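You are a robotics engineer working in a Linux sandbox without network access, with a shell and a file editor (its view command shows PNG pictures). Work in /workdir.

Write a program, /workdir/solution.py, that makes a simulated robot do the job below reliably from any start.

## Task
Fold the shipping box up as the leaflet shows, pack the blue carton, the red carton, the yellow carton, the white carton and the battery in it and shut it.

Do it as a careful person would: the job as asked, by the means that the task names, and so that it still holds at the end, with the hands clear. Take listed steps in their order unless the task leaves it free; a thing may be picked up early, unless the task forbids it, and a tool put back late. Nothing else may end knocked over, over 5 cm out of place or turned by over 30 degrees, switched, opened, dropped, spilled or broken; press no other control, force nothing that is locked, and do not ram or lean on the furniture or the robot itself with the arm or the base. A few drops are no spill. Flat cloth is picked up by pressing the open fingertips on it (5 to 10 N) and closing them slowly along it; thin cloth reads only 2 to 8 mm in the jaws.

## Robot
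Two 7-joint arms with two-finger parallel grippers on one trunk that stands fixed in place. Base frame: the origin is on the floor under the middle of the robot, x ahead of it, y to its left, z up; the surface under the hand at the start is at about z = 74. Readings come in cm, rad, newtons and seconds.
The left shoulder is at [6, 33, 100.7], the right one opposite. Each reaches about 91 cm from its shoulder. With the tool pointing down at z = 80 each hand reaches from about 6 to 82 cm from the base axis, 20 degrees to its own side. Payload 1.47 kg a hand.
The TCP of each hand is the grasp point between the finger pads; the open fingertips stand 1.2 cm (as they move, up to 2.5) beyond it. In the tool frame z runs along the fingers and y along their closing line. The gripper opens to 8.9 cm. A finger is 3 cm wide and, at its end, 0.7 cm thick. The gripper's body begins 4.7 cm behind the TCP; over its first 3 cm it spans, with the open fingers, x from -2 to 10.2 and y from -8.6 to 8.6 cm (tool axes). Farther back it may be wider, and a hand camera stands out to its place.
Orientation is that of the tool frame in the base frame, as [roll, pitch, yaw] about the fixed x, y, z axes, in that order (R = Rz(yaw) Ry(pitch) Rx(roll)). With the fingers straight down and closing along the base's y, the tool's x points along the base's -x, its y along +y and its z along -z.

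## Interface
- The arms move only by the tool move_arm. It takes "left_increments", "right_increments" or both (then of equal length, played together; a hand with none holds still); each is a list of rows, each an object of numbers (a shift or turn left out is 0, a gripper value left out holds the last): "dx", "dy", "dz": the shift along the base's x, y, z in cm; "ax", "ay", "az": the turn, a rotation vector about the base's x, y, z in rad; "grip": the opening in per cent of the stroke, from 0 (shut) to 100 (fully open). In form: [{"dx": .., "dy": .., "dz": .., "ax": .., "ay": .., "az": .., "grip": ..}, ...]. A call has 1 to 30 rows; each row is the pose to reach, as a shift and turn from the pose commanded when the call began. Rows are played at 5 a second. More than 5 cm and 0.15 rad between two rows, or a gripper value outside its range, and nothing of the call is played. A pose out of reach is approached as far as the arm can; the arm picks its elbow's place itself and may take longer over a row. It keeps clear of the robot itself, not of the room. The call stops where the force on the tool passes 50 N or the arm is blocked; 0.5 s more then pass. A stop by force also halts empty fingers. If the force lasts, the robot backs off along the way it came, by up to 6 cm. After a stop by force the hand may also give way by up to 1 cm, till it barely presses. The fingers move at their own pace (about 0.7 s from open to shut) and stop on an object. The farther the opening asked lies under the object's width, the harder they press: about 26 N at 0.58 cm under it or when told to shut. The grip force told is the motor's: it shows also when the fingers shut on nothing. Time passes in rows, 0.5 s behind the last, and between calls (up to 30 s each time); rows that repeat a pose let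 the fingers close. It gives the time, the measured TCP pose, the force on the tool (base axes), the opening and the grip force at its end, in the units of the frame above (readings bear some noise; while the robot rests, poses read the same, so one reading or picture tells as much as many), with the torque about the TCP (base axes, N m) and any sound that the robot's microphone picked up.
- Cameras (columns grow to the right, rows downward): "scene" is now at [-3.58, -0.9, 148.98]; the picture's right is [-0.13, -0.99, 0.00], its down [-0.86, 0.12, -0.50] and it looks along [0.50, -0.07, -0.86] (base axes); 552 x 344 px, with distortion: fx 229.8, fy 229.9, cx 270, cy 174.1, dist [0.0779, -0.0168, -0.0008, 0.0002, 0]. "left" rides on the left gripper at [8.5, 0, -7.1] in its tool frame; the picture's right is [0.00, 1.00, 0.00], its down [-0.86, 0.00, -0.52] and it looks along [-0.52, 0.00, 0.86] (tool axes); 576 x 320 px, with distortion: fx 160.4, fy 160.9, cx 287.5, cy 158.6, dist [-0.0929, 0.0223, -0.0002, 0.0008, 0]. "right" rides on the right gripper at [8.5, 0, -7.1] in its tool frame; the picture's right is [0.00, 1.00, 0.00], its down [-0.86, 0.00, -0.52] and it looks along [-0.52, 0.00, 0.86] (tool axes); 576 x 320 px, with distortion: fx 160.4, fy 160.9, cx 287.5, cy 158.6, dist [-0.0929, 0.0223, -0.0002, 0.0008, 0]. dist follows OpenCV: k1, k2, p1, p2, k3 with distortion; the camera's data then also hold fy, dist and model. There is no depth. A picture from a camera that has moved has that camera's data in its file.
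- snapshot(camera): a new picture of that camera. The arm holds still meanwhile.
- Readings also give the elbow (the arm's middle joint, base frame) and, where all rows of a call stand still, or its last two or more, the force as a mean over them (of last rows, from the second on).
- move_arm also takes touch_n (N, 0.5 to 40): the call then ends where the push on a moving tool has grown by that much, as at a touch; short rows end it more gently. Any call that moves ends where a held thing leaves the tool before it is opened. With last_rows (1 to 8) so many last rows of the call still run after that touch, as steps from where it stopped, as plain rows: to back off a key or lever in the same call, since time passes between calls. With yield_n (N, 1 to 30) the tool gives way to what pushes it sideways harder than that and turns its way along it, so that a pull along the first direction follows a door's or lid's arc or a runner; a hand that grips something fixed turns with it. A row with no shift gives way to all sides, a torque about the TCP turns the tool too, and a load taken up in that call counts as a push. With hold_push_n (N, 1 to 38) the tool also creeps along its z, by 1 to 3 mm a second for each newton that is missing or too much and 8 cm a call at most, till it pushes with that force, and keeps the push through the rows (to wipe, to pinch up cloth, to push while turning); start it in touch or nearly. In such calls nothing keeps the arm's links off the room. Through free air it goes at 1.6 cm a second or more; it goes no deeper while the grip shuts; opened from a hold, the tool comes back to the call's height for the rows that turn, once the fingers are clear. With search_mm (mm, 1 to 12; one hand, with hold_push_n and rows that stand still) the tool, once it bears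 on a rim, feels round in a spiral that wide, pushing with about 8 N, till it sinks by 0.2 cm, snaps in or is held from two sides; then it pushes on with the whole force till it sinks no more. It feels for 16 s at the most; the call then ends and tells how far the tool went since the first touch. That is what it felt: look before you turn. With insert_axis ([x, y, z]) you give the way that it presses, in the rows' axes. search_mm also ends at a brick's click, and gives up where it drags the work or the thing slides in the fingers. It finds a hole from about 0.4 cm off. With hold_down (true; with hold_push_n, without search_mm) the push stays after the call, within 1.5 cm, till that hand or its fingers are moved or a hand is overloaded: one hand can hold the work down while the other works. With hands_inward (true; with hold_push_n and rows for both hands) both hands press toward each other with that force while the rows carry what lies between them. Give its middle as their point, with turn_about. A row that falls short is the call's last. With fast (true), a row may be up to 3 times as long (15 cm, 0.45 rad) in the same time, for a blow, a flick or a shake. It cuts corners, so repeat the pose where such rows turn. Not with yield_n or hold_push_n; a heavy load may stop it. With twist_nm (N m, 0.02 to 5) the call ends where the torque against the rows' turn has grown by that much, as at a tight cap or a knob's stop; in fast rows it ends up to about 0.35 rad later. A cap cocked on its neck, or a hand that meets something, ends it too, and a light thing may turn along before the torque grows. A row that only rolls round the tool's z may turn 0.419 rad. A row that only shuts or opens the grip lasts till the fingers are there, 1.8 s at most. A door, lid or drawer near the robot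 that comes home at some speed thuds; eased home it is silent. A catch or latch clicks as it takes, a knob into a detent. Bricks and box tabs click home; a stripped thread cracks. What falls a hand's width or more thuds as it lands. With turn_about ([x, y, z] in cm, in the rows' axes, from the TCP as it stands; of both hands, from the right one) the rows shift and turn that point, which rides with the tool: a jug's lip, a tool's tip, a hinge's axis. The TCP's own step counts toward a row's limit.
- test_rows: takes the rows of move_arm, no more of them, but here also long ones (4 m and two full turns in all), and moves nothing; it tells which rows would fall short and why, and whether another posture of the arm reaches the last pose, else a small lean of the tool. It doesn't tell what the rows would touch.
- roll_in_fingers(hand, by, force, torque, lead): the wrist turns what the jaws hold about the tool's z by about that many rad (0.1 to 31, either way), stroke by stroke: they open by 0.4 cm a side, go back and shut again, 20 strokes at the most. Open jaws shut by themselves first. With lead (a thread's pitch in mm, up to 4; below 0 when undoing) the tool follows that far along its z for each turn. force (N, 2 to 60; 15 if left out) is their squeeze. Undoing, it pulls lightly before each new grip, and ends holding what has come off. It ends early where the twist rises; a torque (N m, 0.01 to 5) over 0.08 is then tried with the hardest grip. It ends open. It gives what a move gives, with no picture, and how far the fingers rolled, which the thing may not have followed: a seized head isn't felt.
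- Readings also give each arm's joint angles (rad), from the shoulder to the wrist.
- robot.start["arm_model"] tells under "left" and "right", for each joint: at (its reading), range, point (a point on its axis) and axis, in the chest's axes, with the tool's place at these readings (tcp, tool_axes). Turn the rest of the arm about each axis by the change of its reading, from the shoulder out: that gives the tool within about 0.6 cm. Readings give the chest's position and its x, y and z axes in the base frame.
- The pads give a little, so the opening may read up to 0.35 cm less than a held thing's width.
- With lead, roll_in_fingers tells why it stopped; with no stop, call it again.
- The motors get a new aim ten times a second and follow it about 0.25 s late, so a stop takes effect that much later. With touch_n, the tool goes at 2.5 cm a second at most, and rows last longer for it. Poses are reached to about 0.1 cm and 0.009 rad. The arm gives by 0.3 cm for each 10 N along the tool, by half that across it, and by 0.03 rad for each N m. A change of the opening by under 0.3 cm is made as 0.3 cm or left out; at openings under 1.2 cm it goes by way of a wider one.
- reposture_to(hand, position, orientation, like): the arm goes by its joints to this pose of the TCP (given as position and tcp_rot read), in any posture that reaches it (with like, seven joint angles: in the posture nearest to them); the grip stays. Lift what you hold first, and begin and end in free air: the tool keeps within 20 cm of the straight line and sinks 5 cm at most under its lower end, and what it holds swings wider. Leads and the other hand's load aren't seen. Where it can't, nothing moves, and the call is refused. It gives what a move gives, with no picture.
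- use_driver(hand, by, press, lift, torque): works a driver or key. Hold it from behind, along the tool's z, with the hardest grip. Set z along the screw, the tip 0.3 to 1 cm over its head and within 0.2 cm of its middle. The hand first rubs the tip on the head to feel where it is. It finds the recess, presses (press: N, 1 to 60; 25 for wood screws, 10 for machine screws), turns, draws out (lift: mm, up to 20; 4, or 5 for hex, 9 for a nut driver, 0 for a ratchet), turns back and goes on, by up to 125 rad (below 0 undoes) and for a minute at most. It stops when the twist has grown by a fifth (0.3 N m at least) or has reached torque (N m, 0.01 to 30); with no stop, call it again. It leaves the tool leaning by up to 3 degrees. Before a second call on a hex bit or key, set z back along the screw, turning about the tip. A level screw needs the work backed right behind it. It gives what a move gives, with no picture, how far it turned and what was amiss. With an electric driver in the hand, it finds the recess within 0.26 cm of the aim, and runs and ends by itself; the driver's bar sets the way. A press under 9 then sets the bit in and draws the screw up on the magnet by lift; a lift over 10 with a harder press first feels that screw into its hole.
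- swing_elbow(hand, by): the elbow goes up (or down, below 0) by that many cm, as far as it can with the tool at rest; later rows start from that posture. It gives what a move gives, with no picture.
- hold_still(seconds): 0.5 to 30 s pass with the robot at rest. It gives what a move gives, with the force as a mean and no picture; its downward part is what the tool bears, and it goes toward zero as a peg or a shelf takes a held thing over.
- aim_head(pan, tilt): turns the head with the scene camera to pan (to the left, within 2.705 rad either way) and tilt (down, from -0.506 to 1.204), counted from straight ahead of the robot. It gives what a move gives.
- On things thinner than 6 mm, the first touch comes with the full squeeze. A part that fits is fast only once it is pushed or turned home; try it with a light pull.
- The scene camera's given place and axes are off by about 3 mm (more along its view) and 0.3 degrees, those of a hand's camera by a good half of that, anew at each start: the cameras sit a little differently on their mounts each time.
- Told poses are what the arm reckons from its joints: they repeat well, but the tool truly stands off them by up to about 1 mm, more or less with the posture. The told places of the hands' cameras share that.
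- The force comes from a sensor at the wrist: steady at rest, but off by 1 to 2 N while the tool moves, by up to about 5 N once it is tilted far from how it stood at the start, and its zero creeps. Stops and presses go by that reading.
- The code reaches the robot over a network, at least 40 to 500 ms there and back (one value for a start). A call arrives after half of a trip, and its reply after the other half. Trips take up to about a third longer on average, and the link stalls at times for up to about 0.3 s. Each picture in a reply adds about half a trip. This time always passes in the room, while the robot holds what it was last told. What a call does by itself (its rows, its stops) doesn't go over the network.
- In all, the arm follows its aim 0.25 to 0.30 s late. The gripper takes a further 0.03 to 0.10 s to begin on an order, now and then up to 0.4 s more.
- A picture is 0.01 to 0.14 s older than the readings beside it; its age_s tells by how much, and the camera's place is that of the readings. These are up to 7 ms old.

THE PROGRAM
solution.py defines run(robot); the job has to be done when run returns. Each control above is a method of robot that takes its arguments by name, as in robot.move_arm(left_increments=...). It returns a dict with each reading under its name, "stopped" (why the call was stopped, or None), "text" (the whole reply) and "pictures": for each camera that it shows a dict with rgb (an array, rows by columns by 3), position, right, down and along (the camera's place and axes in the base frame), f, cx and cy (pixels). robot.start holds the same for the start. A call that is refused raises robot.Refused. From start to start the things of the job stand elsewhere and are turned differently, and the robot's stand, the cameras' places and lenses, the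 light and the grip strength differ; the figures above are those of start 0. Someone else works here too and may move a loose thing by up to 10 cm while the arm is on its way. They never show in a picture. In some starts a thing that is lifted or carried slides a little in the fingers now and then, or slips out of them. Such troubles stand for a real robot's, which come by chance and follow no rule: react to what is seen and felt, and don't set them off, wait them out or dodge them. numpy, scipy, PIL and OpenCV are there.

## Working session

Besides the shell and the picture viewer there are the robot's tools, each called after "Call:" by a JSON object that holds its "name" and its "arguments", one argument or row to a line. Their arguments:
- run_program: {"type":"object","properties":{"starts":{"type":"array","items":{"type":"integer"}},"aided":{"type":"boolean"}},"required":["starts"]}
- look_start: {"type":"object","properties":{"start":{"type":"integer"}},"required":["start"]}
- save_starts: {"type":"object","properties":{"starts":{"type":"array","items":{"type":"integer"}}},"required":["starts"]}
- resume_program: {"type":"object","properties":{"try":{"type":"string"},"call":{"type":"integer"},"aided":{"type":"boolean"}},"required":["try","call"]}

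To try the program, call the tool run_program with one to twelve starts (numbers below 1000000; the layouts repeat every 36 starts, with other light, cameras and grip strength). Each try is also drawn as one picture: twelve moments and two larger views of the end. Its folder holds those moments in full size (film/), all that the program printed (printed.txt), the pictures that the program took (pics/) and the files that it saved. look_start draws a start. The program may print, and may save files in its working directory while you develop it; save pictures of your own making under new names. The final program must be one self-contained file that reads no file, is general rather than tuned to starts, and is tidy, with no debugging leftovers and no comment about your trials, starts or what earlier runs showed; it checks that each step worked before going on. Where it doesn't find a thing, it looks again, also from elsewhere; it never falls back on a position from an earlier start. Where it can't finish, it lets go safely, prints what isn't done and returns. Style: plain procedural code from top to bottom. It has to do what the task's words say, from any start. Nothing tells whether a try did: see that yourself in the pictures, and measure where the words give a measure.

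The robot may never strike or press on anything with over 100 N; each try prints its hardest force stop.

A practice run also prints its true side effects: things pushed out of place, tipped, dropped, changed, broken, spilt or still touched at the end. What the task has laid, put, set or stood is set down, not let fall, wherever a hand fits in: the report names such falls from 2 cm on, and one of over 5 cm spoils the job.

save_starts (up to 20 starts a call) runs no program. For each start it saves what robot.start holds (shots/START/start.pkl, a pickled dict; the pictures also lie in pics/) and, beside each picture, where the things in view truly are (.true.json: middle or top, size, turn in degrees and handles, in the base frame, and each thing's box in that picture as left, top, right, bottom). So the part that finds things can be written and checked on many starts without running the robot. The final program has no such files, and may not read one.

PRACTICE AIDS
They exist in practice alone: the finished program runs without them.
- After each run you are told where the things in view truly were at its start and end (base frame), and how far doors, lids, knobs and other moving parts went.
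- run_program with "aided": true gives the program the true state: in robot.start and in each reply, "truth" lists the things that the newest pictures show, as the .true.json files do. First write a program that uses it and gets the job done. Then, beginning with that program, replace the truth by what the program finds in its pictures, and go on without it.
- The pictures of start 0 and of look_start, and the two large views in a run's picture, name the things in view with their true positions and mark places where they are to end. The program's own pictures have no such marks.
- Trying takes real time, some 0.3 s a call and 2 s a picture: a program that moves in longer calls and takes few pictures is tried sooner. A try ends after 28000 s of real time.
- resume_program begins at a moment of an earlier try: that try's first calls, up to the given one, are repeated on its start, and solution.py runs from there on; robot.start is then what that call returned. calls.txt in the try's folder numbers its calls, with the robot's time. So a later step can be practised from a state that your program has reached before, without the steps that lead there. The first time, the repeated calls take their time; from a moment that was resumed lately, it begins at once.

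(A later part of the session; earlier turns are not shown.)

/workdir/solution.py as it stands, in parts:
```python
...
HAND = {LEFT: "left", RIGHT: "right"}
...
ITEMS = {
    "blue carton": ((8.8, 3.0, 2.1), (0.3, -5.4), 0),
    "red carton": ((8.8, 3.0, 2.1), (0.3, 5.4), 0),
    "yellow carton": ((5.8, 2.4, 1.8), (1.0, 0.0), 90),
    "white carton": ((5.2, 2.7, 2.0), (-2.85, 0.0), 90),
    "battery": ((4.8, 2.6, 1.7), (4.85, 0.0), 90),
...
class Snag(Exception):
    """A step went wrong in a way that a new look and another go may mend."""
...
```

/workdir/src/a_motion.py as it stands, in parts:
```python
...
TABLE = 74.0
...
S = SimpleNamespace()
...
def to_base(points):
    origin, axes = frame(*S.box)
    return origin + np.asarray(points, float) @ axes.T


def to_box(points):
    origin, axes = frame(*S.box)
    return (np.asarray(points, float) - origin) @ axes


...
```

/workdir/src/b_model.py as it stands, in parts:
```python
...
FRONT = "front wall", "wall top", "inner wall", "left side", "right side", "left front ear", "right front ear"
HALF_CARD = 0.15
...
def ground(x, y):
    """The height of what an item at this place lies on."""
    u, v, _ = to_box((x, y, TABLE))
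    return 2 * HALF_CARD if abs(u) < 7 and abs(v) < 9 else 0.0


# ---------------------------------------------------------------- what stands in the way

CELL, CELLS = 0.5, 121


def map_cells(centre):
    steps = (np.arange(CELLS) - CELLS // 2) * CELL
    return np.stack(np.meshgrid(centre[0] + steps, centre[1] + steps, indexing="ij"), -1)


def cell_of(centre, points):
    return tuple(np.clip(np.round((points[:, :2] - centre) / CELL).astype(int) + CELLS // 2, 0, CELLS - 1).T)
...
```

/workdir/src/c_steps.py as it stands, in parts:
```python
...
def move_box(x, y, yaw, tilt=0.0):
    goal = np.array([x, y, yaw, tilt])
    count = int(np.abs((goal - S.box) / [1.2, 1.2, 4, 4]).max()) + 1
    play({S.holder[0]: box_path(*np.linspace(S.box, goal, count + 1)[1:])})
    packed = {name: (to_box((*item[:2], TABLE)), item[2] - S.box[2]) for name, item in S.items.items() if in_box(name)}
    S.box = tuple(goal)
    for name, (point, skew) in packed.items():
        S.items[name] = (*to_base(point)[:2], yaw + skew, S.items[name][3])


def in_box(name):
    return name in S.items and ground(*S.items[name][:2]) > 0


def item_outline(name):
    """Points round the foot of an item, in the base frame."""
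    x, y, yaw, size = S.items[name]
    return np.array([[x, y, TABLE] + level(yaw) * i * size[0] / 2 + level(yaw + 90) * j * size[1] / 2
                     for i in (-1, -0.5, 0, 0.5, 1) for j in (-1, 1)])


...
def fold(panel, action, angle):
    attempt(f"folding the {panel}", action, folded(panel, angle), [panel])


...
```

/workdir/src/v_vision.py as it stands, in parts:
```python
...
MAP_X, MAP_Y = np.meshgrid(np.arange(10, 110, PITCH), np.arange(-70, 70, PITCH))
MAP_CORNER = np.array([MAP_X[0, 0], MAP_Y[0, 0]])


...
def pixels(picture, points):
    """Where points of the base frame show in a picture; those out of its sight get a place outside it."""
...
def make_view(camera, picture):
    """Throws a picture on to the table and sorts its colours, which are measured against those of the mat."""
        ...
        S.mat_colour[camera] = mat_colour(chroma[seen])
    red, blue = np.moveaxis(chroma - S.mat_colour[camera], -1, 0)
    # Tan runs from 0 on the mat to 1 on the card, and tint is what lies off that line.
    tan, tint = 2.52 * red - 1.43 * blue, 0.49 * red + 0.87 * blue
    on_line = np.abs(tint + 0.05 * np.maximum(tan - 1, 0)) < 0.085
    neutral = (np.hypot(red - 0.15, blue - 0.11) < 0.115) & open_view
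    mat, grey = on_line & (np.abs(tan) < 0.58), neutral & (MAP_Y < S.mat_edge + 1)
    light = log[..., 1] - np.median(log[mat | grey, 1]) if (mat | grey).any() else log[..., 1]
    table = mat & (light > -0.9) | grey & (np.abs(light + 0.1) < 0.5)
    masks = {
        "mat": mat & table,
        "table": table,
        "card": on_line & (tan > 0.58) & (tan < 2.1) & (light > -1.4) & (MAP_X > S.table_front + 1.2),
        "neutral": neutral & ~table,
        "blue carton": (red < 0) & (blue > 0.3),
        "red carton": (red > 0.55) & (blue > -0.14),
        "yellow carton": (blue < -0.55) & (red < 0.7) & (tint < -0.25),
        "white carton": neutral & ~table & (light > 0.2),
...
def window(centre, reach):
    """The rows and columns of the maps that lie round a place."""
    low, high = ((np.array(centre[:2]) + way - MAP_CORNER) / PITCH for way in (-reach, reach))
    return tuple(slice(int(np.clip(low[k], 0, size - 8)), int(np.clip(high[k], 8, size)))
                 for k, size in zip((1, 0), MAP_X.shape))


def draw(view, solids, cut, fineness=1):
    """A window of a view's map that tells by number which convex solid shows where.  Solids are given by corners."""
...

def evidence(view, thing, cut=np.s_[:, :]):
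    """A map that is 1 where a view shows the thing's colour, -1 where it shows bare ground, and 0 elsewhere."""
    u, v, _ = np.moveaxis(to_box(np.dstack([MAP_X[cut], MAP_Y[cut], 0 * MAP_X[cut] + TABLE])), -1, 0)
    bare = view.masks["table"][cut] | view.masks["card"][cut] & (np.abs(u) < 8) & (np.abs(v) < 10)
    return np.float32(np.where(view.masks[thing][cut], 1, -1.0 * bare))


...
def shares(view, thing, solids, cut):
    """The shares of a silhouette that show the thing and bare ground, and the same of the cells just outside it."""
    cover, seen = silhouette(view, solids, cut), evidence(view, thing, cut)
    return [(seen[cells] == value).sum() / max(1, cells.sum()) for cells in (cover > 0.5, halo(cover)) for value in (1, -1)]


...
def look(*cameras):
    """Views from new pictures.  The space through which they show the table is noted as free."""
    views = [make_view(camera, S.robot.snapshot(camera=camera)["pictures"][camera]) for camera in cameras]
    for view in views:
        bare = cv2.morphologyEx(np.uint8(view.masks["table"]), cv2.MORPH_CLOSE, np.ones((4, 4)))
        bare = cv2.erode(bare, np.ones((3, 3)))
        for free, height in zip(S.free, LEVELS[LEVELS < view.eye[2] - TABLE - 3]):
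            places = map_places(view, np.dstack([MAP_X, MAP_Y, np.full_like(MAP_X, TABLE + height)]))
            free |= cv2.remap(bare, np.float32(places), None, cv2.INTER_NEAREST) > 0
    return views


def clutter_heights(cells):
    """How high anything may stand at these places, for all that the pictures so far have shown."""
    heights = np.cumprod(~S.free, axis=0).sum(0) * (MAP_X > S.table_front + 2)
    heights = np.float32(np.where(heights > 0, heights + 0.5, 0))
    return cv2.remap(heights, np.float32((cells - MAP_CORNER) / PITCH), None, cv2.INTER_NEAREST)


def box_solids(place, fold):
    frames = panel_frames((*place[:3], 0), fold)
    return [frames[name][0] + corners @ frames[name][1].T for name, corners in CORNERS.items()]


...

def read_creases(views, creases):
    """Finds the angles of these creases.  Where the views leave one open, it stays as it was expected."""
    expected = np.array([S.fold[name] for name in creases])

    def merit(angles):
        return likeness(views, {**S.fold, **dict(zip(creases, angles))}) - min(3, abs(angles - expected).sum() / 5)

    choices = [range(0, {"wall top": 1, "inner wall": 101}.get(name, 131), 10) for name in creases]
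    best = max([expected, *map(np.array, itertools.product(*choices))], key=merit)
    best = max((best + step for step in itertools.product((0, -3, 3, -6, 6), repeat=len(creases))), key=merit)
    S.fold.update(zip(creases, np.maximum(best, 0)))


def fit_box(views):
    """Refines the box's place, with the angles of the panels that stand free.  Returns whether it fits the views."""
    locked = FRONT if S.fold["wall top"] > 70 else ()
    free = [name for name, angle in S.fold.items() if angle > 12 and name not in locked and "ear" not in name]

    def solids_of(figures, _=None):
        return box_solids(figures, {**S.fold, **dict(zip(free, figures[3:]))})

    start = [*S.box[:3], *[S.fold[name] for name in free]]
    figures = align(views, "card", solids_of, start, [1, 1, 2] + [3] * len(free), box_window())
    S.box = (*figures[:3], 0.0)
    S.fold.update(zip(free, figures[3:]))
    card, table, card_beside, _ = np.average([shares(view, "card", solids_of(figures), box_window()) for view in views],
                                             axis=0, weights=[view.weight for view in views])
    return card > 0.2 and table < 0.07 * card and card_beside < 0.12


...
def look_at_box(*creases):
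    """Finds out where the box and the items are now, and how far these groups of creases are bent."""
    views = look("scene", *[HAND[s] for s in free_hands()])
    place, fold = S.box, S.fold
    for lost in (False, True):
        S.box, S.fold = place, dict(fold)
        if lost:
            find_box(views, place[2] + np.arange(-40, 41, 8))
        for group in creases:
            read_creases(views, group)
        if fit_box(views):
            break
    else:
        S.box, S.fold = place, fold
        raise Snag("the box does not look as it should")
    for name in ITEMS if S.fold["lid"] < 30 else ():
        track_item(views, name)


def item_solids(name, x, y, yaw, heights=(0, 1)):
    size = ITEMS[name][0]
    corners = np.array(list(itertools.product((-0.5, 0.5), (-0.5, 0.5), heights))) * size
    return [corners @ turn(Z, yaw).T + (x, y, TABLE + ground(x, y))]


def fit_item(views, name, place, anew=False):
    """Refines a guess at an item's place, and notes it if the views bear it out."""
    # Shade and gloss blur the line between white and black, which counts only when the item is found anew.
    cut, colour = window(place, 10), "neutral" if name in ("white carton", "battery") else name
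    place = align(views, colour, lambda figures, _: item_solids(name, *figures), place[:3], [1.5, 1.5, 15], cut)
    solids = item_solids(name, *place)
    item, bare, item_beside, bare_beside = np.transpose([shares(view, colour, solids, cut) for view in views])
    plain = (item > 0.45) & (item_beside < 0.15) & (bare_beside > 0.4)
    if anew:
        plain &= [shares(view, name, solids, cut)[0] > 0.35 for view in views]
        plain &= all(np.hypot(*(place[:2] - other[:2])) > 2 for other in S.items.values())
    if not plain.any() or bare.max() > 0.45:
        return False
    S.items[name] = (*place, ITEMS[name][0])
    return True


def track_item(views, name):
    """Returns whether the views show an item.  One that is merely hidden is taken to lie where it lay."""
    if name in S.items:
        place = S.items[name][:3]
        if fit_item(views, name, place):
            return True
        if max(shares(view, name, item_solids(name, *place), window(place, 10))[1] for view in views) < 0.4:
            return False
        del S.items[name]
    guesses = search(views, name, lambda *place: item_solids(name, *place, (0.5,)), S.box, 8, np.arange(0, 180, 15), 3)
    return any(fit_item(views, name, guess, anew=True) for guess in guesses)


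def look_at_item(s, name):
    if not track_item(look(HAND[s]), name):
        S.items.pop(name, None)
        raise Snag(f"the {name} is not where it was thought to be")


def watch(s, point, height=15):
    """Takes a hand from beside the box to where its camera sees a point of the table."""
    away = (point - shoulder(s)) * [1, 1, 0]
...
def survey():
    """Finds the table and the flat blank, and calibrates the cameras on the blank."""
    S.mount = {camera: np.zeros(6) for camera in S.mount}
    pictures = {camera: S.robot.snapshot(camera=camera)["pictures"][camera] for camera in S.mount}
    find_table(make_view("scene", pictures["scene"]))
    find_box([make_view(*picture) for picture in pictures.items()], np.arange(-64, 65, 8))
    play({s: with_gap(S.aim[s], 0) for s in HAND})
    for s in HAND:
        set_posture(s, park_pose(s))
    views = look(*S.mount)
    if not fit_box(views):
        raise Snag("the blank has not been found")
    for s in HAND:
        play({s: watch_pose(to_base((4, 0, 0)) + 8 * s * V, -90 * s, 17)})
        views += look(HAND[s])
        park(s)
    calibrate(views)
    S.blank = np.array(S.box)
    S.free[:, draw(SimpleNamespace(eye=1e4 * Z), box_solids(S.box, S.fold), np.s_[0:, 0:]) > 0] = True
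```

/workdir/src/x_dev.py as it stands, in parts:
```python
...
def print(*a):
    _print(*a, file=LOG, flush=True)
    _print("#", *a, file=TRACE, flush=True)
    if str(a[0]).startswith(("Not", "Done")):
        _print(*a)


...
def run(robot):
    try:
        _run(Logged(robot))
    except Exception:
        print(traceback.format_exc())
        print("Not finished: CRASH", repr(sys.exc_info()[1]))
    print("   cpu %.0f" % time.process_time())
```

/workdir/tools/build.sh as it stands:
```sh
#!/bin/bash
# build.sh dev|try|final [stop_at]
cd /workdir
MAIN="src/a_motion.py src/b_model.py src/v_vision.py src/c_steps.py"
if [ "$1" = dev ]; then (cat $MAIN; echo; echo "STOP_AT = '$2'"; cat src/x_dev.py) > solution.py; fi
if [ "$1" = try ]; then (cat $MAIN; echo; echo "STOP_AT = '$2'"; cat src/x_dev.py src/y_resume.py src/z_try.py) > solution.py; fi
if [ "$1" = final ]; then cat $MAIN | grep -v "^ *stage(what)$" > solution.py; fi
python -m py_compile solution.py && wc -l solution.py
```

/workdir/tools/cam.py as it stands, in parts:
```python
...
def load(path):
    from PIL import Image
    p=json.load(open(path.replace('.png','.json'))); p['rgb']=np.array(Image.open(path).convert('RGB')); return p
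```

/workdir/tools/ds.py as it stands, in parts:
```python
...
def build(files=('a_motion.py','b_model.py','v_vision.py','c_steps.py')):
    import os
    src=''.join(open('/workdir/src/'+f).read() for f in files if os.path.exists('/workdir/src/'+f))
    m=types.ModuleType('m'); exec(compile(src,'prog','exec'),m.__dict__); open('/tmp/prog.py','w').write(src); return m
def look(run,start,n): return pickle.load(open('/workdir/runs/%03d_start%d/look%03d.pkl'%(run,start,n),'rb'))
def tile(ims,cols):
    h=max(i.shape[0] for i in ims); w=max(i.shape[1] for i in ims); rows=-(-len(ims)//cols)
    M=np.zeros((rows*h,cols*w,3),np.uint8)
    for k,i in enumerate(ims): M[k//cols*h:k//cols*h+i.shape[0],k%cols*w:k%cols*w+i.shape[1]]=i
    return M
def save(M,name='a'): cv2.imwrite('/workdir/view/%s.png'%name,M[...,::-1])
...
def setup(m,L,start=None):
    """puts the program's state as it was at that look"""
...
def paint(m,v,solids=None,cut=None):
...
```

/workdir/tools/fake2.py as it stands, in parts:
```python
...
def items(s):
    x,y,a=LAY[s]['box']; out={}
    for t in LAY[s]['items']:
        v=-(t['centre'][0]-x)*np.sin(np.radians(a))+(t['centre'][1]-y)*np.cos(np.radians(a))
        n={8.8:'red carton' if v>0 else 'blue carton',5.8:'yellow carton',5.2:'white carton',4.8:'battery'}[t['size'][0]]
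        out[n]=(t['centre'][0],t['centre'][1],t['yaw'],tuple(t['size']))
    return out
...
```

```bash
cd /workdir && export OMP_NUM_THREADS=1 && python - <<'E'
import re
p='src/v_vision.py'; s=open(p).read()
s=s.replace('''def read_creases(views, creases):
    """Finds the angles of these creases.  Where the views leave one open, it stays as it was expected."""
''','''def locked():
    """The panels that the tabs of the front wall hold fast."""
    return FRONT if S.fold["wall top"] > 70 else ()


def read_creases(views, creases):
    """Finds the angles of these creases.  Where the views leave one open, it stays as it was expected."""
''')
s=s.replace('''    locked = FRONT if S.fold["wall top"] > 70 else ()
    free = [name for name, angle in S.fold.items() if angle > 12 and name not in locked and "ear" not in name]
''','''    free = [name for name, angle in S.fold.items() if angle > 12 and name not in locked() and "ear" not in name]
''')
s=s.replace('''        for group in creases:
            read_creases(views, group)
''','''        for group in creases:
            if group[0] not in locked():
                read_creases(views, group)
''')
open(p,'w').write(s)
E
tools/build.sh dev; ls runs | tail -12
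```

```text
1709 solution.py
052_start32
052_start7
052_start9
053_start1
054_start1
055_start1
056_start16
056_start25
056_start32
056_start4
056_start7
056_start9
```

```bash
cd /workdir && export OMP_NUM_THREADS=1 && (timeout 500 python tools/v4.py 056_start4 > /tmp/a.txt 2>&1 & timeout 500 python tools/v4.py 056_start16 > /tmp/b.txt 2>&1; wait); cat /tmp/a.txt /tmp/b.txt | cut -c1-700
```

```text
  002 battery lost  003 battery off  004 battery off  008 battery off  009 battery off  010 battery lost  011 battery lost  012 battery lost  013 battery lost  014 battery lost  015 battery lost  016 battery lost  017 battery lost  018 battery lost  019 battery lost  020 battery lost  021 battery lost  022 battery lost  023 battery lost  024 battery lost  025 battery lost  026 battery lost  030 battery lost  034 battery lost  038 battery lost  042 battery lost  048 blue carton off  048 yellow carton off  048 battery off
== 056_start4 mean [0.11, 0.16, 0.29] sd [0.13, 0.15, 0.34] Q 0.58 [0.035, 0.025] items [0.49, 2.16]
  004 battery lost  008 red carton off  009 battery lost  011 battery lost  012 battery lost  041 white carton lost  045 white carton lost  046 white carton lost  047 blue carton lost  047 red carton off  047 white carton lost
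== 056_start16 mean [0.14, -0.08, 0.09] sd [0.08, 0.1, 0.38] Q 0.6 [0.027, 0.028] items [0.45, 2.8]
```

```bash
cd /workdir && export OMP_NUM_THREADS=1 && cat > /tmp/s.py <<'E'
import sys; sys.path.insert(0,'/workdir/tools')
from ds import *
np.set_printoptions(precision=2,suppress=True,linewidth=200)
m=build(); S=m.S
run,st,name=int(sys.argv[1]),int(sys.argv[2]),sys.argv[3]
ims=[]
first=True
for n in map(int,sys.argv[4:]):
    L=look(run,st,n)
    if first: setup(m,look(run,st,2),st); S.items={}; S.free=np.zeros((len(m.LEVELS),*m.MAP_X.shape),bool); [m.make_view(c,p) for c,p in look(run,st,2)['pictures'].items()]; first=False
    setup(m,L)
    T=L['items'][name]
    for c,p in L['pictures'].items():
        v=m.make_view(c,p); cut=m.window(T,10); sol=m.item_solids(name,*T[:3])
        col='neutral' if name in('battery','white carton') else name
        print(n,c,np.array(T[:3]),np.array(m.shares(v,col,sol,cut)),np.array(m.shares(v,name,sol,cut))[0],round(v.weight,2))
        px=m.pixels(p,np.array([T[0],T[1],75.])).astype(int)
        big=cv2.copyMakeBorder(p['rgb'],40,40,40,40,0); px=np.clip(px,0,[p['rgb'].shape[1],p['rgb'].shape[0]])
        ims+=[cv2.resize(big[px[1]:px[1]+80,px[0]:px[0]+80],(240,240),interpolation=cv2.INTER_NEAREST),cv2.resize(paint(m,v,sol,cut),(240,240),interpolation=cv2.INTER_NEAREST)]
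save(tile(ims,6))
E
python /tmp/s.py 56 4 battery 2 10 26
```

```text
2 scene [  72.9   24.  -154. ] [0.44 0.56 0.   1.  ] 0.4337748344370861 0.33
2 left [  72.9   24.  -154. ] [0.66 0.31 0.   0.84] 0.5813148788927336 1.02
2 right [  72.9   24.  -154. ] [0.57 0.2  0.   0.67] 0.5402843601895735 1.02
10 scene [  72.9   24.  -154. ] [0.42 0.58 0.   1.  ] 0.40066225165562913 0.33
10 left [  72.9   24.  -154. ] [0.68 0.29 0.   0.82] 0.590443686006826 1.02
10 right [  72.9   24.  -154. ] [0. 0. 0. 0.] 0.0 7.77
26 scene [  72.9   24.  -154. ] [0.11 0.56 0.   0.97] 0.11258278145695365 0.33
26 left [  72.9   24.  -154. ] [0.   0.   0.   0.09] 0.0 1.02
26 right [  72.9   24.  -154. ] [0. 0. 0. 0.] 0.0 1.01
```

View /workdir/view/a.png

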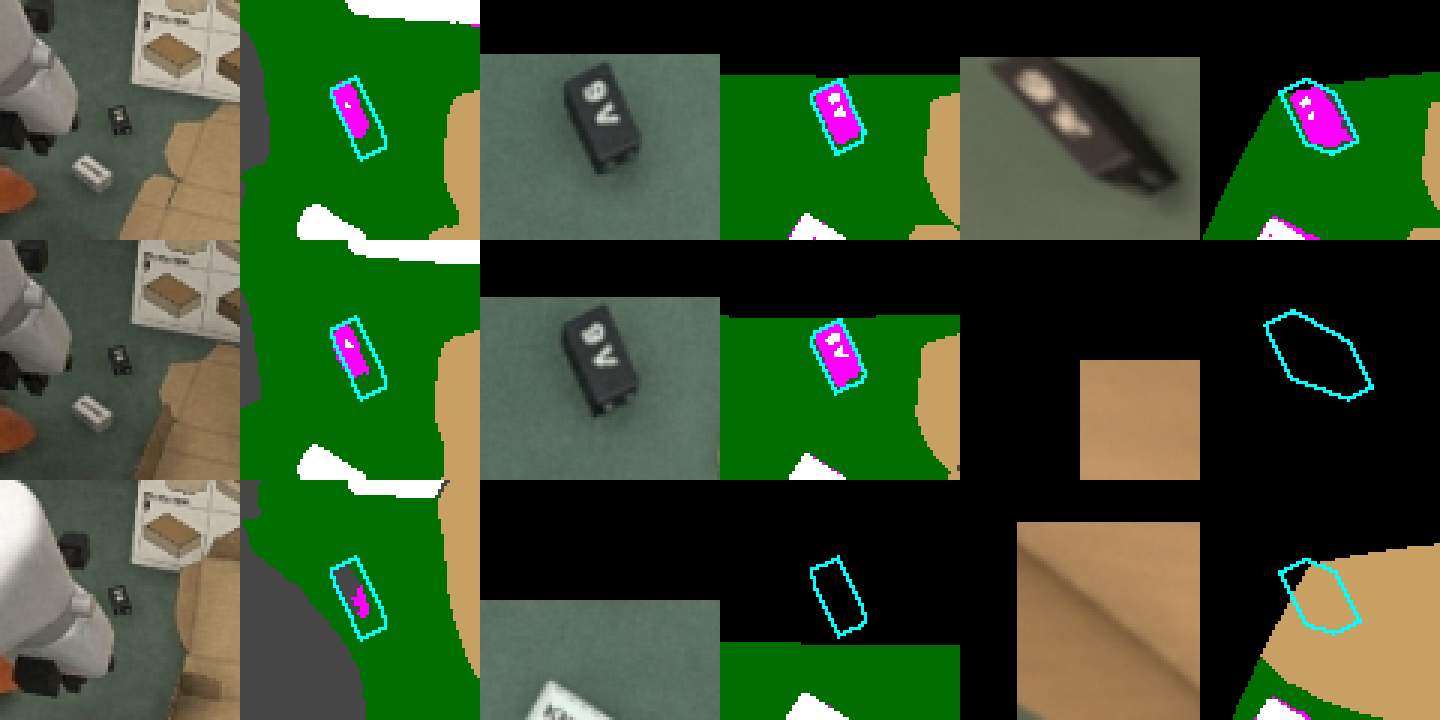

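```bash
cd /workdir && export OMP_NUM_THREADS=1 && python - <<'E'
p='src/v_vision.py'; s=open(p).read()
s=s.replace('''    table = mat & (light > -0.9) | grey & (np.abs(light + 0.1) < 0.5)
''','''    # A black thing adds little colour to the pixels along its edge, which are told by their darkness instead.
    neutral |= mat & (light < -0.3) & ndimage.binary_dilation(neutral & ~grey & (light < -0.4), iterations=2)
    table = mat & ~neutral & (light > -0.9) | grey & (np.abs(light + 0.1) < 0.5)
''')
s=s.replace('''def evidence(view, thing, cut=np.s_[:, :]):
    """A map that is 1 where a view shows the thing's colour, -1 where it shows bare ground, and 0 elsewhere."""
    u, v, _ = np.moveaxis(to_box(np.dstack([MAP_X[cut], MAP_Y[cut], 0 * MAP_X[cut] + TABLE])), -1, 0)
    bare = view.masks["table"][cut] | view.masks["card"][cut] & (np.abs(u) < 8) & (np.abs(v) < 10)
''','''def evidence(view, thing, cut=WHOLE_MAP):
    """A map that is 1 where a view shows the thing's colour, -1 where it shows bare ground, and 0 elsewhere."""
    floor, rim = (draw(view, [to_base([(u, v, z) for u in us for v in (-half, half)])], cut) > 0
                  for us, half, z in (((-8, 8), 10, 1), ((-6.2, 6.6), 8.8, 5)))
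    bare = view.masks["table"][cut] | view.masks["card"][cut] & floor & rim
''')
s=s.replace('''MAP_CORNER = np.array([MAP_X[0, 0], MAP_Y[0, 0]])
''','''MAP_CORNER, WHOLE_MAP = np.array([MAP_X[0, 0], MAP_Y[0, 0]]), np.s_[0:, 0:]
''')
s=s.replace("box_solids(S.box, S.fold), np.s_[0:, 0:])","box_solids(S.box, S.fold), WHOLE_MAP)")
open(p,'w').write(s)
E
python /tmp/s.py 56 4 battery 2 10 26; (timeout 500 python tools/v4.py 056_start4 > /tmp/a.txt 2>&1 & timeout 500 python tools/v4.py 056_start16 > /tmp/b.txt 2>&1; wait); cat /tmp/a.txt /tmp/b.txt | cut -c1-700
```

```text
2 scene [  72.9   24.  -154. ] [0.65 0.35 0.   1.  ] 0.6390728476821192 0.33
2 left [  72.9   24.  -154. ] [0.87 0.13 0.   0.84] 0.7889273356401384 1.02
2 right [  72.9   24.  -154. ] [0.78 0.1  0.   0.67] 0.7440758293838863 1.02
10 scene [  72.9   24.  -154. ] [0.61 0.39 0.   1.  ] 0.5894039735099338 0.33
10 left [  72.9   24.  -154. ] [0.86 0.14 0.   0.82] 0.7781569965870307 1.02
10 right [  72.9   24.  -154. ] [0. 0. 0. 0.] 0.0 7.77
26 scene [  72.9   24.  -154. ] [0.24 0.43 0.   0.97] 0.23841059602649006 0.33
26 left [  72.9   24.  -154. ] [0.   0.   0.   0.09] 0.0 1.02
26 right [  72.9   24.  -154. ] [0. 0. 0. 0.] 0.0 1.01
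  016 battery off  021 battery lost  022 battery lost  023 battery lost  024 battery lost  025 battery lost  026 battery lost  048 blue carton off  048 red carton off  048 yellow carton off  048 white carton off  048 battery off
== 056_start4 mean [0.11, 0.17, 0.27] sd [0.14, 0.16, 0.36] Q 0.58 [0.035, 0.025] items [0.49, 3.5]
  008 red carton off  047 blue carton lost  047 red carton off  047 yellow carton off  047 white carton lost056_start16 049 tucking in the flap [ 0.3 -0.1 -0. ] {'lid': (86, 90)}

== 056_start16 mean [0.15, -0.09, 0.11] sd [0.08, 0.1, 0.38] Q 0.6 [0.021, 0.027] items [0.45, 8.46]
```

```bash
cd /workdir && export OMP_NUM_THREADS=1 && python - <<'E'
p='src/v_vision.py'; s=open(p).read()
s=s.replace('''    for name in ITEMS if S.fold["lid"] < 30 else ():
        track_item(views, name)
''','''    found, S.box = S.box, place
    note_box(found)
    for name in ITEMS:
        if not in_box(name):
            track_item(views, name)
''')
s=s.replace("if not plain.any() or bare.max() > 0.45:","if not plain.any() or bare.max() > 0.6:")
s=s.replace("for view in views) < 0.4:\n            return False","for view in views) < 0.7:\n            return False")
s=s.replace('''def look_at_item(s, name):
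    if not track_item(look(HAND[s]), name):
        S.items.pop(name, None)
        raise Snag(f"the {name} is not where it was thought to be")
''','''def look_at_item(s, name):
    """A close look at an item, and at the others as far as they are in the picture."""
    views = look(HAND[s])
    seen = [other for other in [*S.items] if track_item(views, other)]
    if name not in seen:
        S.items.pop(name, None)
        raise Snag(f"the {name} is not where it was thought to be")
''')
open(p,'w').write(s)
p='src/c_steps.py'; s=open(p).read()
s=s.replace('''    packed = {name: (to_box((*item[:2], TABLE)), item[2] - S.box[2]) for name, item in S.items.items() if in_box(name)}
    S.box = tuple(goal)
    for name, (point, skew) in packed.items():
        S.items[name] = (*to_base(point)[:2], yaw + skew, S.items[name][3])


def in_box(name):
    return name in S.items and ground(*S.items[name][:2]) > 0
''','''    note_box(goal)
''')
open(p,'w').write(s)
p='src/b_model.py'; s=open(p).read()
s=s.replace('''    return 2 * HALF_CARD if abs(u) < 7 and abs(v) < 9 else 0.0
''','''    return 2 * HALF_CARD if abs(u) < 7 and abs(v) < 9 else 0.0


def in_box(name):
    return name in S.items and ground(*S.items[name][:2]) > 0


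def note_box(place):
    """Notes a new place (x, y, yaw, tilt) of the box, which has taken its contents along."""
    packed = {name: (to_box((*item[:2], TABLE)), item[2] - S.box[2]) for name, item in S.items.items() if in_box(name)}
    S.box = tuple(place)
    for name, (point, skew) in packed.items():
        S.items[name] = (*to_base(point)[:2], place[2] + skew, S.items[name][3])
''')
open(p,'w').write(s)
E
tools/build.sh dev "folding the"; grep -n "STOP_AT" solution.py
```

```text
1723 solution.py
1602:STOP_AT = 'folding the'
1608:D = SimpleNamespace(n=0, tag="", lo=None, hi=None, shots=[], box=None, fold={}, items={}, stop_at=STOP_AT)
```

Call:
{"name": "run_program", "arguments": {
  "starts": [9,13,34],
  "aided": true
}}

```text
start 9: the program ran to its end; ended at 40 s after 24 calls; force stops 0; side effects: none; picture: runs/057_start9/film.png
truly, at the start (base frame, cm): shipping box middle [56.4, 6.2, 74.1], turned -110.0 degrees; carton middle [82.9, -14.2, 75.0], turned -161.0 degrees; shipping box inside top [56.5, 6.2, 74.3], turned -110.0 degrees; carton middle [53.8, 28.4, 75.0], turned 128.0 degrees; carton middle [69.8, -17.3, 74.9], turned -58.0 degrees; carton middle [49.7, 36.7, 75.0], turned 21.0 degrees; battery middle [66.1, 23.1, 74.8], turned 52.0 degrees; shipping box inner wall middle [42.3, 11.4, 74.1], turned to 0.0 degrees (shut 90.0, open 0.0); shipping box left front ear middle [51.2, 20.4, 74.1], turned to -0.0 degrees (shut 90.0, open 0.0); shipping box wall top middle [44.8, 10.5, 74.1], turned to -0.0 degrees (shut 90.0, open 0.0); shipping box front wall middle [47.4, 9.5, 74.1], turned to -0.0 degrees (shut 90.0, open 0.0); polish bottle middle [49.2, 42.0, 78.4], turned -90.0 degrees; shipping box left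 side middle [60.3, 17.1, 74.1], turned to 0.0 degrees (shut 90.0, open 0.0); pick tin middle [42.2, 45.5, 75.4], turned -90.0 degrees; shipping box right front ear middle [43.3, -1.3, 74.1], turned to -0.0 degrees (shut 90.0, open 0.0); oil bottle middle [49.2, 48.5, 77.8], turned -90.0 degrees
truly, at the end (base frame, cm): shipping box middle [56.4, 6.2, 74.1], turned -110.0 degrees; carton middle [82.9, -14.2, 75.0], turned -161.0 degrees; shipping box inside top [56.5, 6.2, 74.3], turned -110.0 degrees; carton middle [53.8, 28.4, 75.0], turned 128.0 degrees; carton middle [69.8, -17.3, 74.9], turned -58.0 degrees; carton middle [49.7, 36.7, 75.0], turned 21.0 degrees; battery middle [66.1, 23.1, 74.8], turned 52.0 degrees; shipping box right back ear middle [61.4, -7.9, 74.1], turned to 0.0 degrees (shut 90.0, open 0.0); shipping box left front ear middle [51.2, 20.4, 74.1], turned to -0.0 degrees (shut 90.0, open 0.0); shipping box left side middle [60.3, 17.1, 74.1], turned to 0.0 degrees (shut 90.0, open 0.0); shipping box right side middle [52.4, -4.6, 74.1], turned to 0.0 degrees (shut 90.0, open 0.0); polish bottle middle [49.2, 42.0, 78.4], turned -90.0 degrees; shipping box right lid wing middle [70.6, -10.1, 74.1], turned to 0.0 degrees (shut 90.0, open 0.0); shipping box left back ear middle [69.3, 13.8, 74.1], turned to 0.0 degrees (shut 90.0, open 0.0); shipping box right front ear middle [43.3, -1.3, 74.1], turned to -0.0 degrees (shut 90.0, open 0.0); duster middle [64.8, 46.1, 76.0], its own corners [[58.4, 53.3, 76.8], [63.5, 45.3, 74.1], [61.9, 40.9, 75.9], [70.0, 54.0, 74.1]], 26% lying open
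truly, parts that move: shipping box inner wall turns from 90 (shut) to 0 (open) degrees: 0 at the start, 0 to 0 on the way, 0 at the end; shipping box left front ear turns from 90 (shut) to 0 (open) degrees: -0 at the start, -0 to -0 on the way, -0 at the end; shipping box wall top turns from 90 (shut) to 0 (open) degrees: -0 at the start, -0 to -0 on the way, -0 at the end; shipping box front wall turns from 90 (shut) to 0 (open) degrees: -0 at the start, -0 to -0 on the way, -0 at the end; shipping box left side turns from 90 (shut) to 0 (open) degrees: 0 at the start, 0 to 0 on the way, 0 at the end; shipping box right front ear turns from 90 (shut) to 0 (open) degrees: -0 at the start, -0 to -0 on the way, -0 at the end; shipping box left back ear turns from 90 (shut) to 0 (open) degrees: 0 at the start, 0 to 0 on the way, 0 at the end; shipping box right back ear turns from 90 (shut) to 0 (open) degrees: 0 at the start, 0 to 0 on the way, 0 at the end
Not finished: CRASH KeyError('test over')

start 13: the program ran to its end; ended at 32 s after 19 calls; force stops 0; side effects: none; picture: runs/057_start13/film.png
truly, at the start (base frame, cm): shipping box middle [54.5, -14.2, 74.1], turned -75.0 degrees; carton middle [61.2, -41.0, 75.0], turned -42.0 degrees; shipping box inside top [54.7, -14.2, 74.3], turned -75.0 degrees; carton middle [77.7, 9.6, 75.0], turned -151.0 degrees; carton middle [67.1, -30.2, 74.9], turned -7.0 degrees; carton middle [50.5, 21.8, 75.0], turned -37.0 degrees; battery middle [65.1, 15.4, 74.8], turned 43.0 degrees; polish bottle middle [44.2, 27.0, 78.4], turned -90.0 degrees; shipping box left side middle [51.5, -3.0, 74.1], turned to 0.0 degrees (shut 90.0, open 0.0); shipping box right front ear middle [48.1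, -27.9, 74.1], turned to -0.0 degrees (shut 90.0, open 0.0); shipping box right side middle [57.5, -25.4, 74.1], turned to 0.0 degrees (shut 90.0, open 0.0); shipping box left front ear middle [42.1, -5.6, 74.1], turned to -0.0 degrees (shut 90.0, open 0.0); oil bottle middle [44.2, 33.5, 77.8], turned -90.0 degrees; pick tin middle [37.2, 30.5, 75.4], turned -90.0 degrees; shipping box left back ear middle [60.7, -0.6, 74.1], turned to 0.0 degrees (shut 90.0, open 0.0); shipping box right back ear middle [66.7, -22.9, 74.1], turned to 0.0 degrees (shut 90.0, open 0.0)
truly, at the end (base frame, cm): shipping box middle [54.5, -14.2, 74.1], turned -75.0 degrees; carton middle [61.2, -41.0, 75.0], turned -42.0 degrees; shipping box inside top [54.7, -14.2, 74.3], turned -75.0 degrees; carton middle [77.7, 9.6, 75.0], turned -151.0 degrees; carton middle [67.1, -30.2, 74.9], turned -7.0 degrees; carton middle [50.5, 21.8, 75.0], turned -37.0 degrees; battery middle [65.1, 15.4, 74.8], turned 43.0 degrees; shipping box left back ear middle [60.7, -0.6, 74.1], turned to 0.0 degrees (shut 90.0, open 0.0); shipping box right front ear middle [48.1, -27.9, 74.1], turned to -0.0 degrees (shut 90.0, open 0.0); shipping box right side middle [57.5, -25.4, 74.1], turned to 0.0 degrees (shut 90.0, open 0.0); shipping box left side middle [51.5, -3.0, 74.1], turned to 0.0 degrees (shut 90.0, open 0.0); shipping box left lid wing middle [70.1, 0.8, 74.1], turned to 0.0 degrees (shut 90.0, open 0.0); shipping box right back ear middle [66.7, -22.9, 74.1], turned to 0.0 degrees (shut 90.0, open 0.0); shipping box left front ear middle [42.1, -5.6, 74.1], turned to -0.0 degrees (shut 90.0, open 0.0); polish bottle middle [44.2, 27.0, 78.4], turned -90.0 degrees; shipping box back wall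 middle [63.7, -11.7, 74.1], turned to -0.0 degrees (shut 90.0, open 0.0)
truly, parts that move: shipping box left side turns from 90 (shut) to 0 (open) degrees: 0 at the start, 0 to 0 on the way, 0 at the end; shipping box right front ear turns from 90 (shut) to 0 (open) degrees: -0 at the start, -0 to -0 on the way, -0 at the end; shipping box right side turns from 90 (shut) to 0 (open) degrees: 0 at the start, 0 to 0 on the way, 0 at the end; shipping box left front ear turns from 90 (shut) to 0 (open) degrees: -0 at the start, -0 to -0 on the way, -0 at the end; shipping box left back ear turns from 90 (shut) to 0 (open) degrees: 0 at the start, 0 to 0 on the way, 0 at the end; shipping box right back ear turns from 90 (shut) to 0 (open) degrees: 0 at the start, 0 to 0 on the way, 0 at the end; shipping box left lid wing turns from 90 (shut) to 0 (open) degrees: 0 at the start, 0 to 0 on the way, 0 at the end; shipping box back wall turns from 90 (shut) to 0 (open) degrees: -0 at the start, -0 to -0 on the way, -0 at the end
Not finished: CRASH KeyError('test over')

start 34: the program ran to its end; ended at 34 s after 19 calls; force stops 0; side effects: none; picture: runs/057_start34/film.png
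truly, at the start (base frame, cm): shipping box middle [50.3, 6.3, 74.1], turned -124.0 degrees; carton middle [34.9, -18.2, 75.0], turned 128.0 degrees; shipping box inside top [50.5, 6.2, 74.3], turned -124.0 degrees; carton middle [65.3, 34.6, 75.0], turned 140.0 degrees; carton middle [52.9, -19.0, 74.9], turned 106.0 degrees; carton middle [57.8, 25.0, 75.0], turned 78.0 degrees; battery middle [32.6, 17.7, 74.8], turned -117.0 degrees; shipping box right back ear middle [51.8, -8.6, 74.1], turned to 0.0 degrees (shut 90.0, open 0.0); shipping box right side middle [43.8, -3.3, 74.1], turned to 0.0 degrees (shut 90.0, open 0.0); shipping box right lid wing middle [60.1, -13.0, 74.1], turned to 0.0 degrees (shut 90.0, open 0.0); shipping box right front ear middle [35.8, 2.2, 74.1], turned to -0.0 degrees (shut 90.0, open 0.0); polish bottle middle [39.2, 42.0, 78.4], turned -90.0 degrees; shipping box back wall middle [58.3, 1.0, 74.1], turned to -0.0 degrees (shut 90.0, open 0.0); shipping box left front ear middle [48.7, 21.4, 74.1], turned to -0.0 degrees (shut 90.0, open 0.0); shipping box lid middle [65.8, -4.1, 74.1], turned to -0.0 degrees (shut 90.0, open 0.0); shipping box inner wall middle [37.9, 14.7, 74.1], turned to 0.0 degrees (shut 90.0, open 0.0)
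truly, at the end (base frame, cm): shipping box middle [50.3, 6.3, 74.1], turned -124.0 degrees; carton middle [34.9, -18.2, 75.0], turned 128.0 degrees; shipping box inside top [50.5, 6.2, 74.3], turned -124.0 degrees; carton middle [65.3, 34.6, 75.0], turned 140.0 degrees; carton middle [52.9, -19.0, 74.9], turned 106.0 degrees; carton middle [57.8, 25.0, 75.0], turned 78.0 degrees; battery middle [32.6, 17.7, 74.8], turned -117.0 degrees; shipping box left front ear middle [48.7, 21.4, 74.1], turned to -0.0 degrees (shut 90.0, open 0.0); shipping box right back ear middle [51.8, -8.6, 74.1], turned to 0.0 degrees (shut 90.0, open 0.0); shipping box right lid wing middle [60.1, -13.0, 74.1], turned to 0.0 degrees (shut 90.0, open 0.0); shipping box left side middle [56.8, 15.9, 74.1], turned to 0.0 degrees (shut 90.0, open 0.0); shipping box right side middle [43.8, -3.3, 74.1], turned to 0.0 degrees (shut 90.0, open 0.0); polish bottle middle [39.2, 42.0, 78.4], turned -90.0 degrees; shipping box wall top middle [40.1, 13.2, 74.1], turned to -0.0 degrees (shut 90.0, open 0.0); shipping box front wall middle [42.4, 11.7, 74.1], turned to -0.0 degrees (shut 90.0, open 0.0); shipping box back wall middle [58.3, 1.0, 74.1], turned to -0.0 degrees (shut 90.0, open 0.0)
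truly, parts that move: shipping box right back ear turns from 90 (shut) to 0 (open) degrees: 0 at the start, 0 to 0 on the way, 0 at the end; shipping box right side turns from 90 (shut) to 0 (open) degrees: 0 at the start, 0 to 0 on the way, 0 at the end; shipping box right lid wing turns from 90 (shut) to 0 (open) degrees: 0 at the start, 0 to 0 on the way, 0 at the end; shipping box right front ear turns from 90 (shut) to 0 (open) degrees: -0 at the start, -0 to -0 on the way, -0 at the end; shipping box back wall turns from 90 (shut) to 0 (open) degrees: -0 at the start, -0 to -0 on the way, -0 at the end; shipping box left front ear turns from 90 (shut) to 0 (open) degrees: -0 at the start, -0 to -0 on the way, -0 at the end; shipping box lid turns from 90 (shut) to 0 (open) degrees: -0 at the start, -0 to -0 on the way, -0 at the end; shipping box inner wall turns from 90 (shut) to 0 (open) degrees: 0 at the start, 0 to 0 on the way, 0 at the end
Not finished: CRASH KeyError('test over')
```

```bash
cd /workdir && for s in 9 13 34; do grep -v "^ *File\|^    \(_run\|fold\|attempt\|stage\|raise\)\|Traceback" runs/057_start$s/log.txt; done; cat > /tmp/c.py <<'E'
import sys; sys.path.insert(0,'/workdir/tools')
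from ds import *
np.set_printoptions(precision=2,suppress=True,linewidth=200)
m=build(); S=m.S; ims=[]
for d in sys.argv[1:]:
    f=sorted(glob.glob('/workdir/runs/'+d+'/state*.pkl'))[-1]
    st,free=pickle.load(open(f,'rb')); st=pickle.loads(st); vars(S).update(st)
    S.free=np.unpackbits(free)[:len(m.LEVELS)*m.MAP_X.size].reshape(len(m.LEVELS),*m.MAP_X.shape)>0
    print({k:v for k,v in S.mount.items()}, {k:np.array(v[:3]) for k,v in S.items.items()},S.table_front,S.mat_edge)
    h=m.clutter_heights(np.dstack([m.MAP_X,m.MAP_Y]))
    im=cv2.applyColorMap(np.uint8(np.clip(h*10,0,255)),cv2.COLORMAP_JET)[...,::-1].copy()
    for n in S.items:
        for p in m.item_outline(n): cv2.circle(im,tuple(np.int32((p[:2]-m.MAP_CORNER)/m.PITCH).tolist()),1,(255,255,255),-1)
    ims.append(np.ascontiguousarray(im.transpose(1,0,2)[::-1,::-1]))
save(tile(ims,3))
E
python /tmp/c.py 057_start9 057_start13 057_start34
```

```text
== finding the blank  (call 0, t=0)
   L1 box 56.4 6.3 -20 err 0.00 0.09 -0.1 blu:? red:? yel:? whi:? bat:?
   L2 box 56.4 6.2 -20 err 0.02 0.05 -0.2 blu:?
== folding the left side  (call 24, t=40)
    ~~~~^^^^^^^^^^^^^^^
    ~~~~~~~~^^
    ~~~~^^^^^^^^^^^^^^^^^^^^^^^^^^^^^^^^^^^^^^^^^^^^^
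    ~~~~~~~^^^^^^^^^^^^^^^^^^^^^^^^^^^^^^^^^^^^^^^^^^^^^^^^^^^^^^^^^^^^^^^
    ~~~~~^^^^^^
KeyError: 'test over'

Not finished: CRASH KeyError('test over')
   cpu 8
== finding the blank  (call 0, t=0)
   L1 box 54.5 -14.2 15 err 0.00 -0.02 -0.1 blu:? red:? yel:? whi:? bat:?
   L2 box 54.5 -14.3 15 err -0.01 -0.05 -0.0
== folding the right side  (call 19, t=32)
    ~~~~^^^^^^^^^^^^^^^
    ~~~~~~~~^^
    ~~~~^^^^^^^^^^^^^^^^^^^^^^^^^^^^^^^^^^^^^^^^^^^^^
    ~~~~~~~^^^^^^^^^^^^^^^^^^^^^^^^^^^^^^^^^^^^^^^^^^^^^^^^^^^^^^^^^^^^^^^
    ~~~~~^^^^^^
KeyError: 'test over'

Not finished: CRASH KeyError('test over')
   cpu 7
== finding the blank  (call 0, t=0)
   L1 box 50.4 6.3 -34 err 0.08 0.01 0.0 blu:? red:? yel:? whi:? bat:?
   L2 box 50.3 6.3 -34 err 0.04 0.03 -0.0
== folding the left side  (call 19, t=33)
    ~~~~^^^^^^^^^^^^^^^
    ~~~~~~~~^^
    ~~~~^^^^^^^^^^^^^^^^^^^^^^^^^^^^^^^^^^^^^^^^^^^^^
    ~~~~~~~^^^^^^^^^^^^^^^^^^^^^^^^^^^^^^^^^^^^^^^^^^^^^^^^^^^^^^^^^^^^^^^
    ~~~~~^^^^^^
KeyError: 'test over'

Not finished: CRASH KeyError('test over')
   cpu 7
{'scene': array([ 0.15,  0.1 , -0.31, -0.  ,  0.2 ,  0.01]), 'left': array([ 0.06, -0.05,  0.09, -0.07,  0.01,  0.24]), 'right': array([ 0.22,  0.06, -0.31, -0.02,  0.04,  0.22])} {'red carton': array([ 53.85,  28.51, 128.33]), 'yellow carton': array([ 69.79, -17.53, 121.4 ]), 'white carton': array([49.85, 36.96, 17.9 ]), 'battery': array([66.18, 23.23, 55.68]), 'blue carton': array([ 83.09, -14.34,  19.96])} 36.25884426120495 -26.34898257747041
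{'scene': array([-0.07,  0.14,  0.62, -0.24, -0.04,  0.18]), 'left': array([ 0.1 ,  0.21, -0.12,  0.05, -0.1 , -0.07]), 'right': array([ 0.21,  0.03,  0.33, -0.1 ,  0.06, -0.07])} {'blue carton': array([ 61.21, -41.18, 136.91]), 'red carton': array([77.79,  9.49, 29.52]), 'yellow carton': array([ 67.14, -30.34, 171.49]), 'white carton': array([ 50.45,  22.06, 142.34]), 'battery': array([65.12, 15.32, 41.04])} 31.443338641188955 -42.553078556263266
{'scene': array([ 0.24, -0.05,  0.12, -0.17,  0.3 ,  0.25]), 'left': array([-0.02, -0.01, -0.02, -0.08, -0.09, -0.25]), 'right': array([-0.02,  0.05, -0.07,  0.01, -0.15,  0.07])} {'blue carton': array([ 34.87, -18.51, 128.13]), 'red carton': array([ 65.4 ,  34.74, 138.7 ]), 'yellow carton': array([ 52.95, -19.23, 105.5 ]), 'white carton': array([57.77, 25.15, 76.44]), 'battery': array([32.55, 17.9 , 56.69])} 25.632898628663618 -26.364210809357353
```

View /workdir/view/a.png

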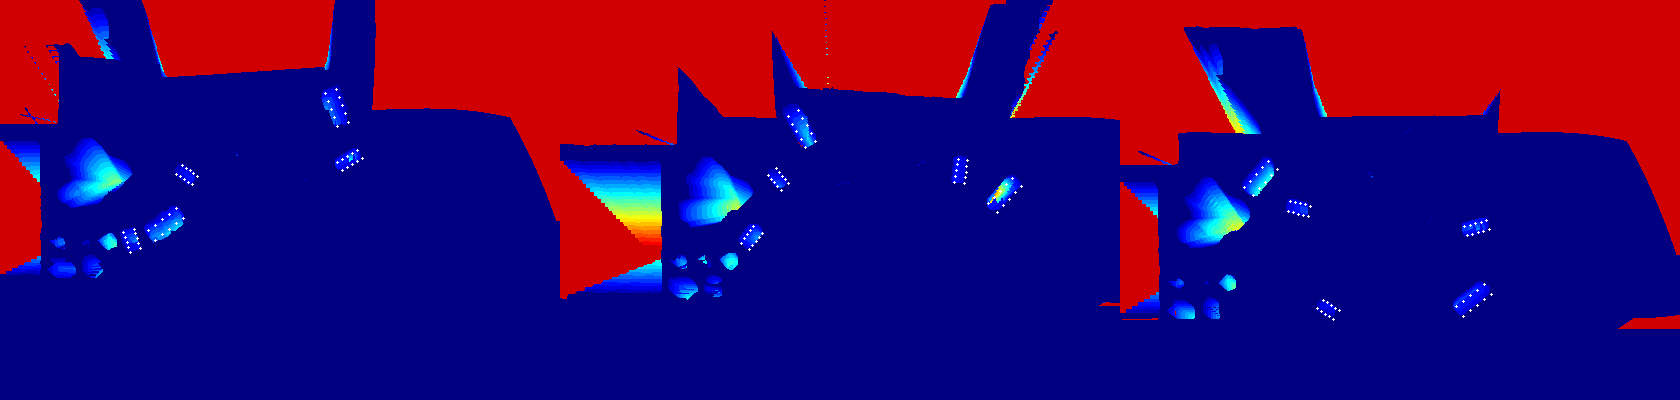

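```bash
cd /workdir && export OMP_NUM_THREADS=1 && python - <<'E'
p='src/v_vision.py'; s=open(p).read()
s=s.replace('''    """Views from new pictures.  The space through which they show the table is noted as free."""''','''    """Views from new pictures.  The space through which they show the table, or a leaflet on it, is noted as free."""''')
s=s.replace('''        bare = cv2.morphologyEx(np.uint8(view.masks["table"]), cv2.MORPH_CLOSE, np.ones((4, 4)))
        bare = cv2.erode(bare, np.ones((3, 3)))
''','''        paper = ndimage.grey_opening(ndimage.grey_closing(view.masks["white carton"], 28), 40)
        bare = ndimage.grey_erosion(ndimage.grey_closing(view.masks["table"] | paper, 4), 3).astype(np.uint8)
''')
open(p,'w').write(s)
p='src/x_dev.py'; s=open(p).read()
s=s.replace('''        print(traceback.format_exc())
''','''        if "test over" not in repr(sys.exc_info()[1]):
            print(traceback.format_exc())
''')
open(p,'w').write(s)
E
cat > tools/re.py <<'E'
"""replays the looks of a dev run offline: re.py DIR [first last]"""
import sys; sys.path.insert(0,'/workdir/tools')
from ds import *
def load(m,d,n,which='before'):
    L=pickle.load(open('/workdir/runs/%s/look%03d.pkl'%(d,n),'rb')); S=m.S
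    vars(S).update(pickle.loads(L[which])); S.holder=S.holder and (S.holder[0],getattr(m,S.holder[1]))
    fs=[f for f in sorted(glob.glob('/workdir/runs/%s/state*.pkl'%d),key=lambda f:int(f.split('state')[1][:-4])) if int(f.split('state')[1][:-4])<=L['call']]
    free=pickle.load(open(fs[-1],'rb'))[1]
    S.free=np.unpackbits(free)[:len(m.LEVELS)*m.MAP_X.size].reshape(len(m.LEVELS),*m.MAP_X.shape)>0
    shots=list(L['shots']); S.reply=shots[0][2]
    def snapshot(camera):
        p,t,r=shots.pop(0); S.reply=r; return dict(pictures=p)
    S.robot=types.SimpleNamespace(snapshot=snapshot)
    return L
def views(m,L):
    out=[]
    for p,t,r in L['shots']:
        m.S.reply=r
        for c in p: out.append(m.make_view(c,p[c]))
    return out
E
mv tools/re.py tools/replay.py
cat > /tmp/c.py <<'E'
import sys; sys.path.insert(0,'/workdir/tools')
from replay import *
m=build(); S=m.S; ims=[]
for d in sys.argv[1:]:
    L=load(m,d,2); m.look_at_box()
    h=m.clutter_heights(np.dstack([m.MAP_X,m.MAP_Y]))
    im=cv2.applyColorMap(np.uint8(np.clip(h*10,0,255)),cv2.COLORMAP_JET)[...,::-1].copy()
    ims.append(np.ascontiguousarray(im.transpose(1,0,2)[::-1,::-1]))
save(tile(ims,3))
E
python /tmp/c.py 057_start9 057_start13 057_start34; tools/build.sh dev
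```

```text
1724 solution.py
```

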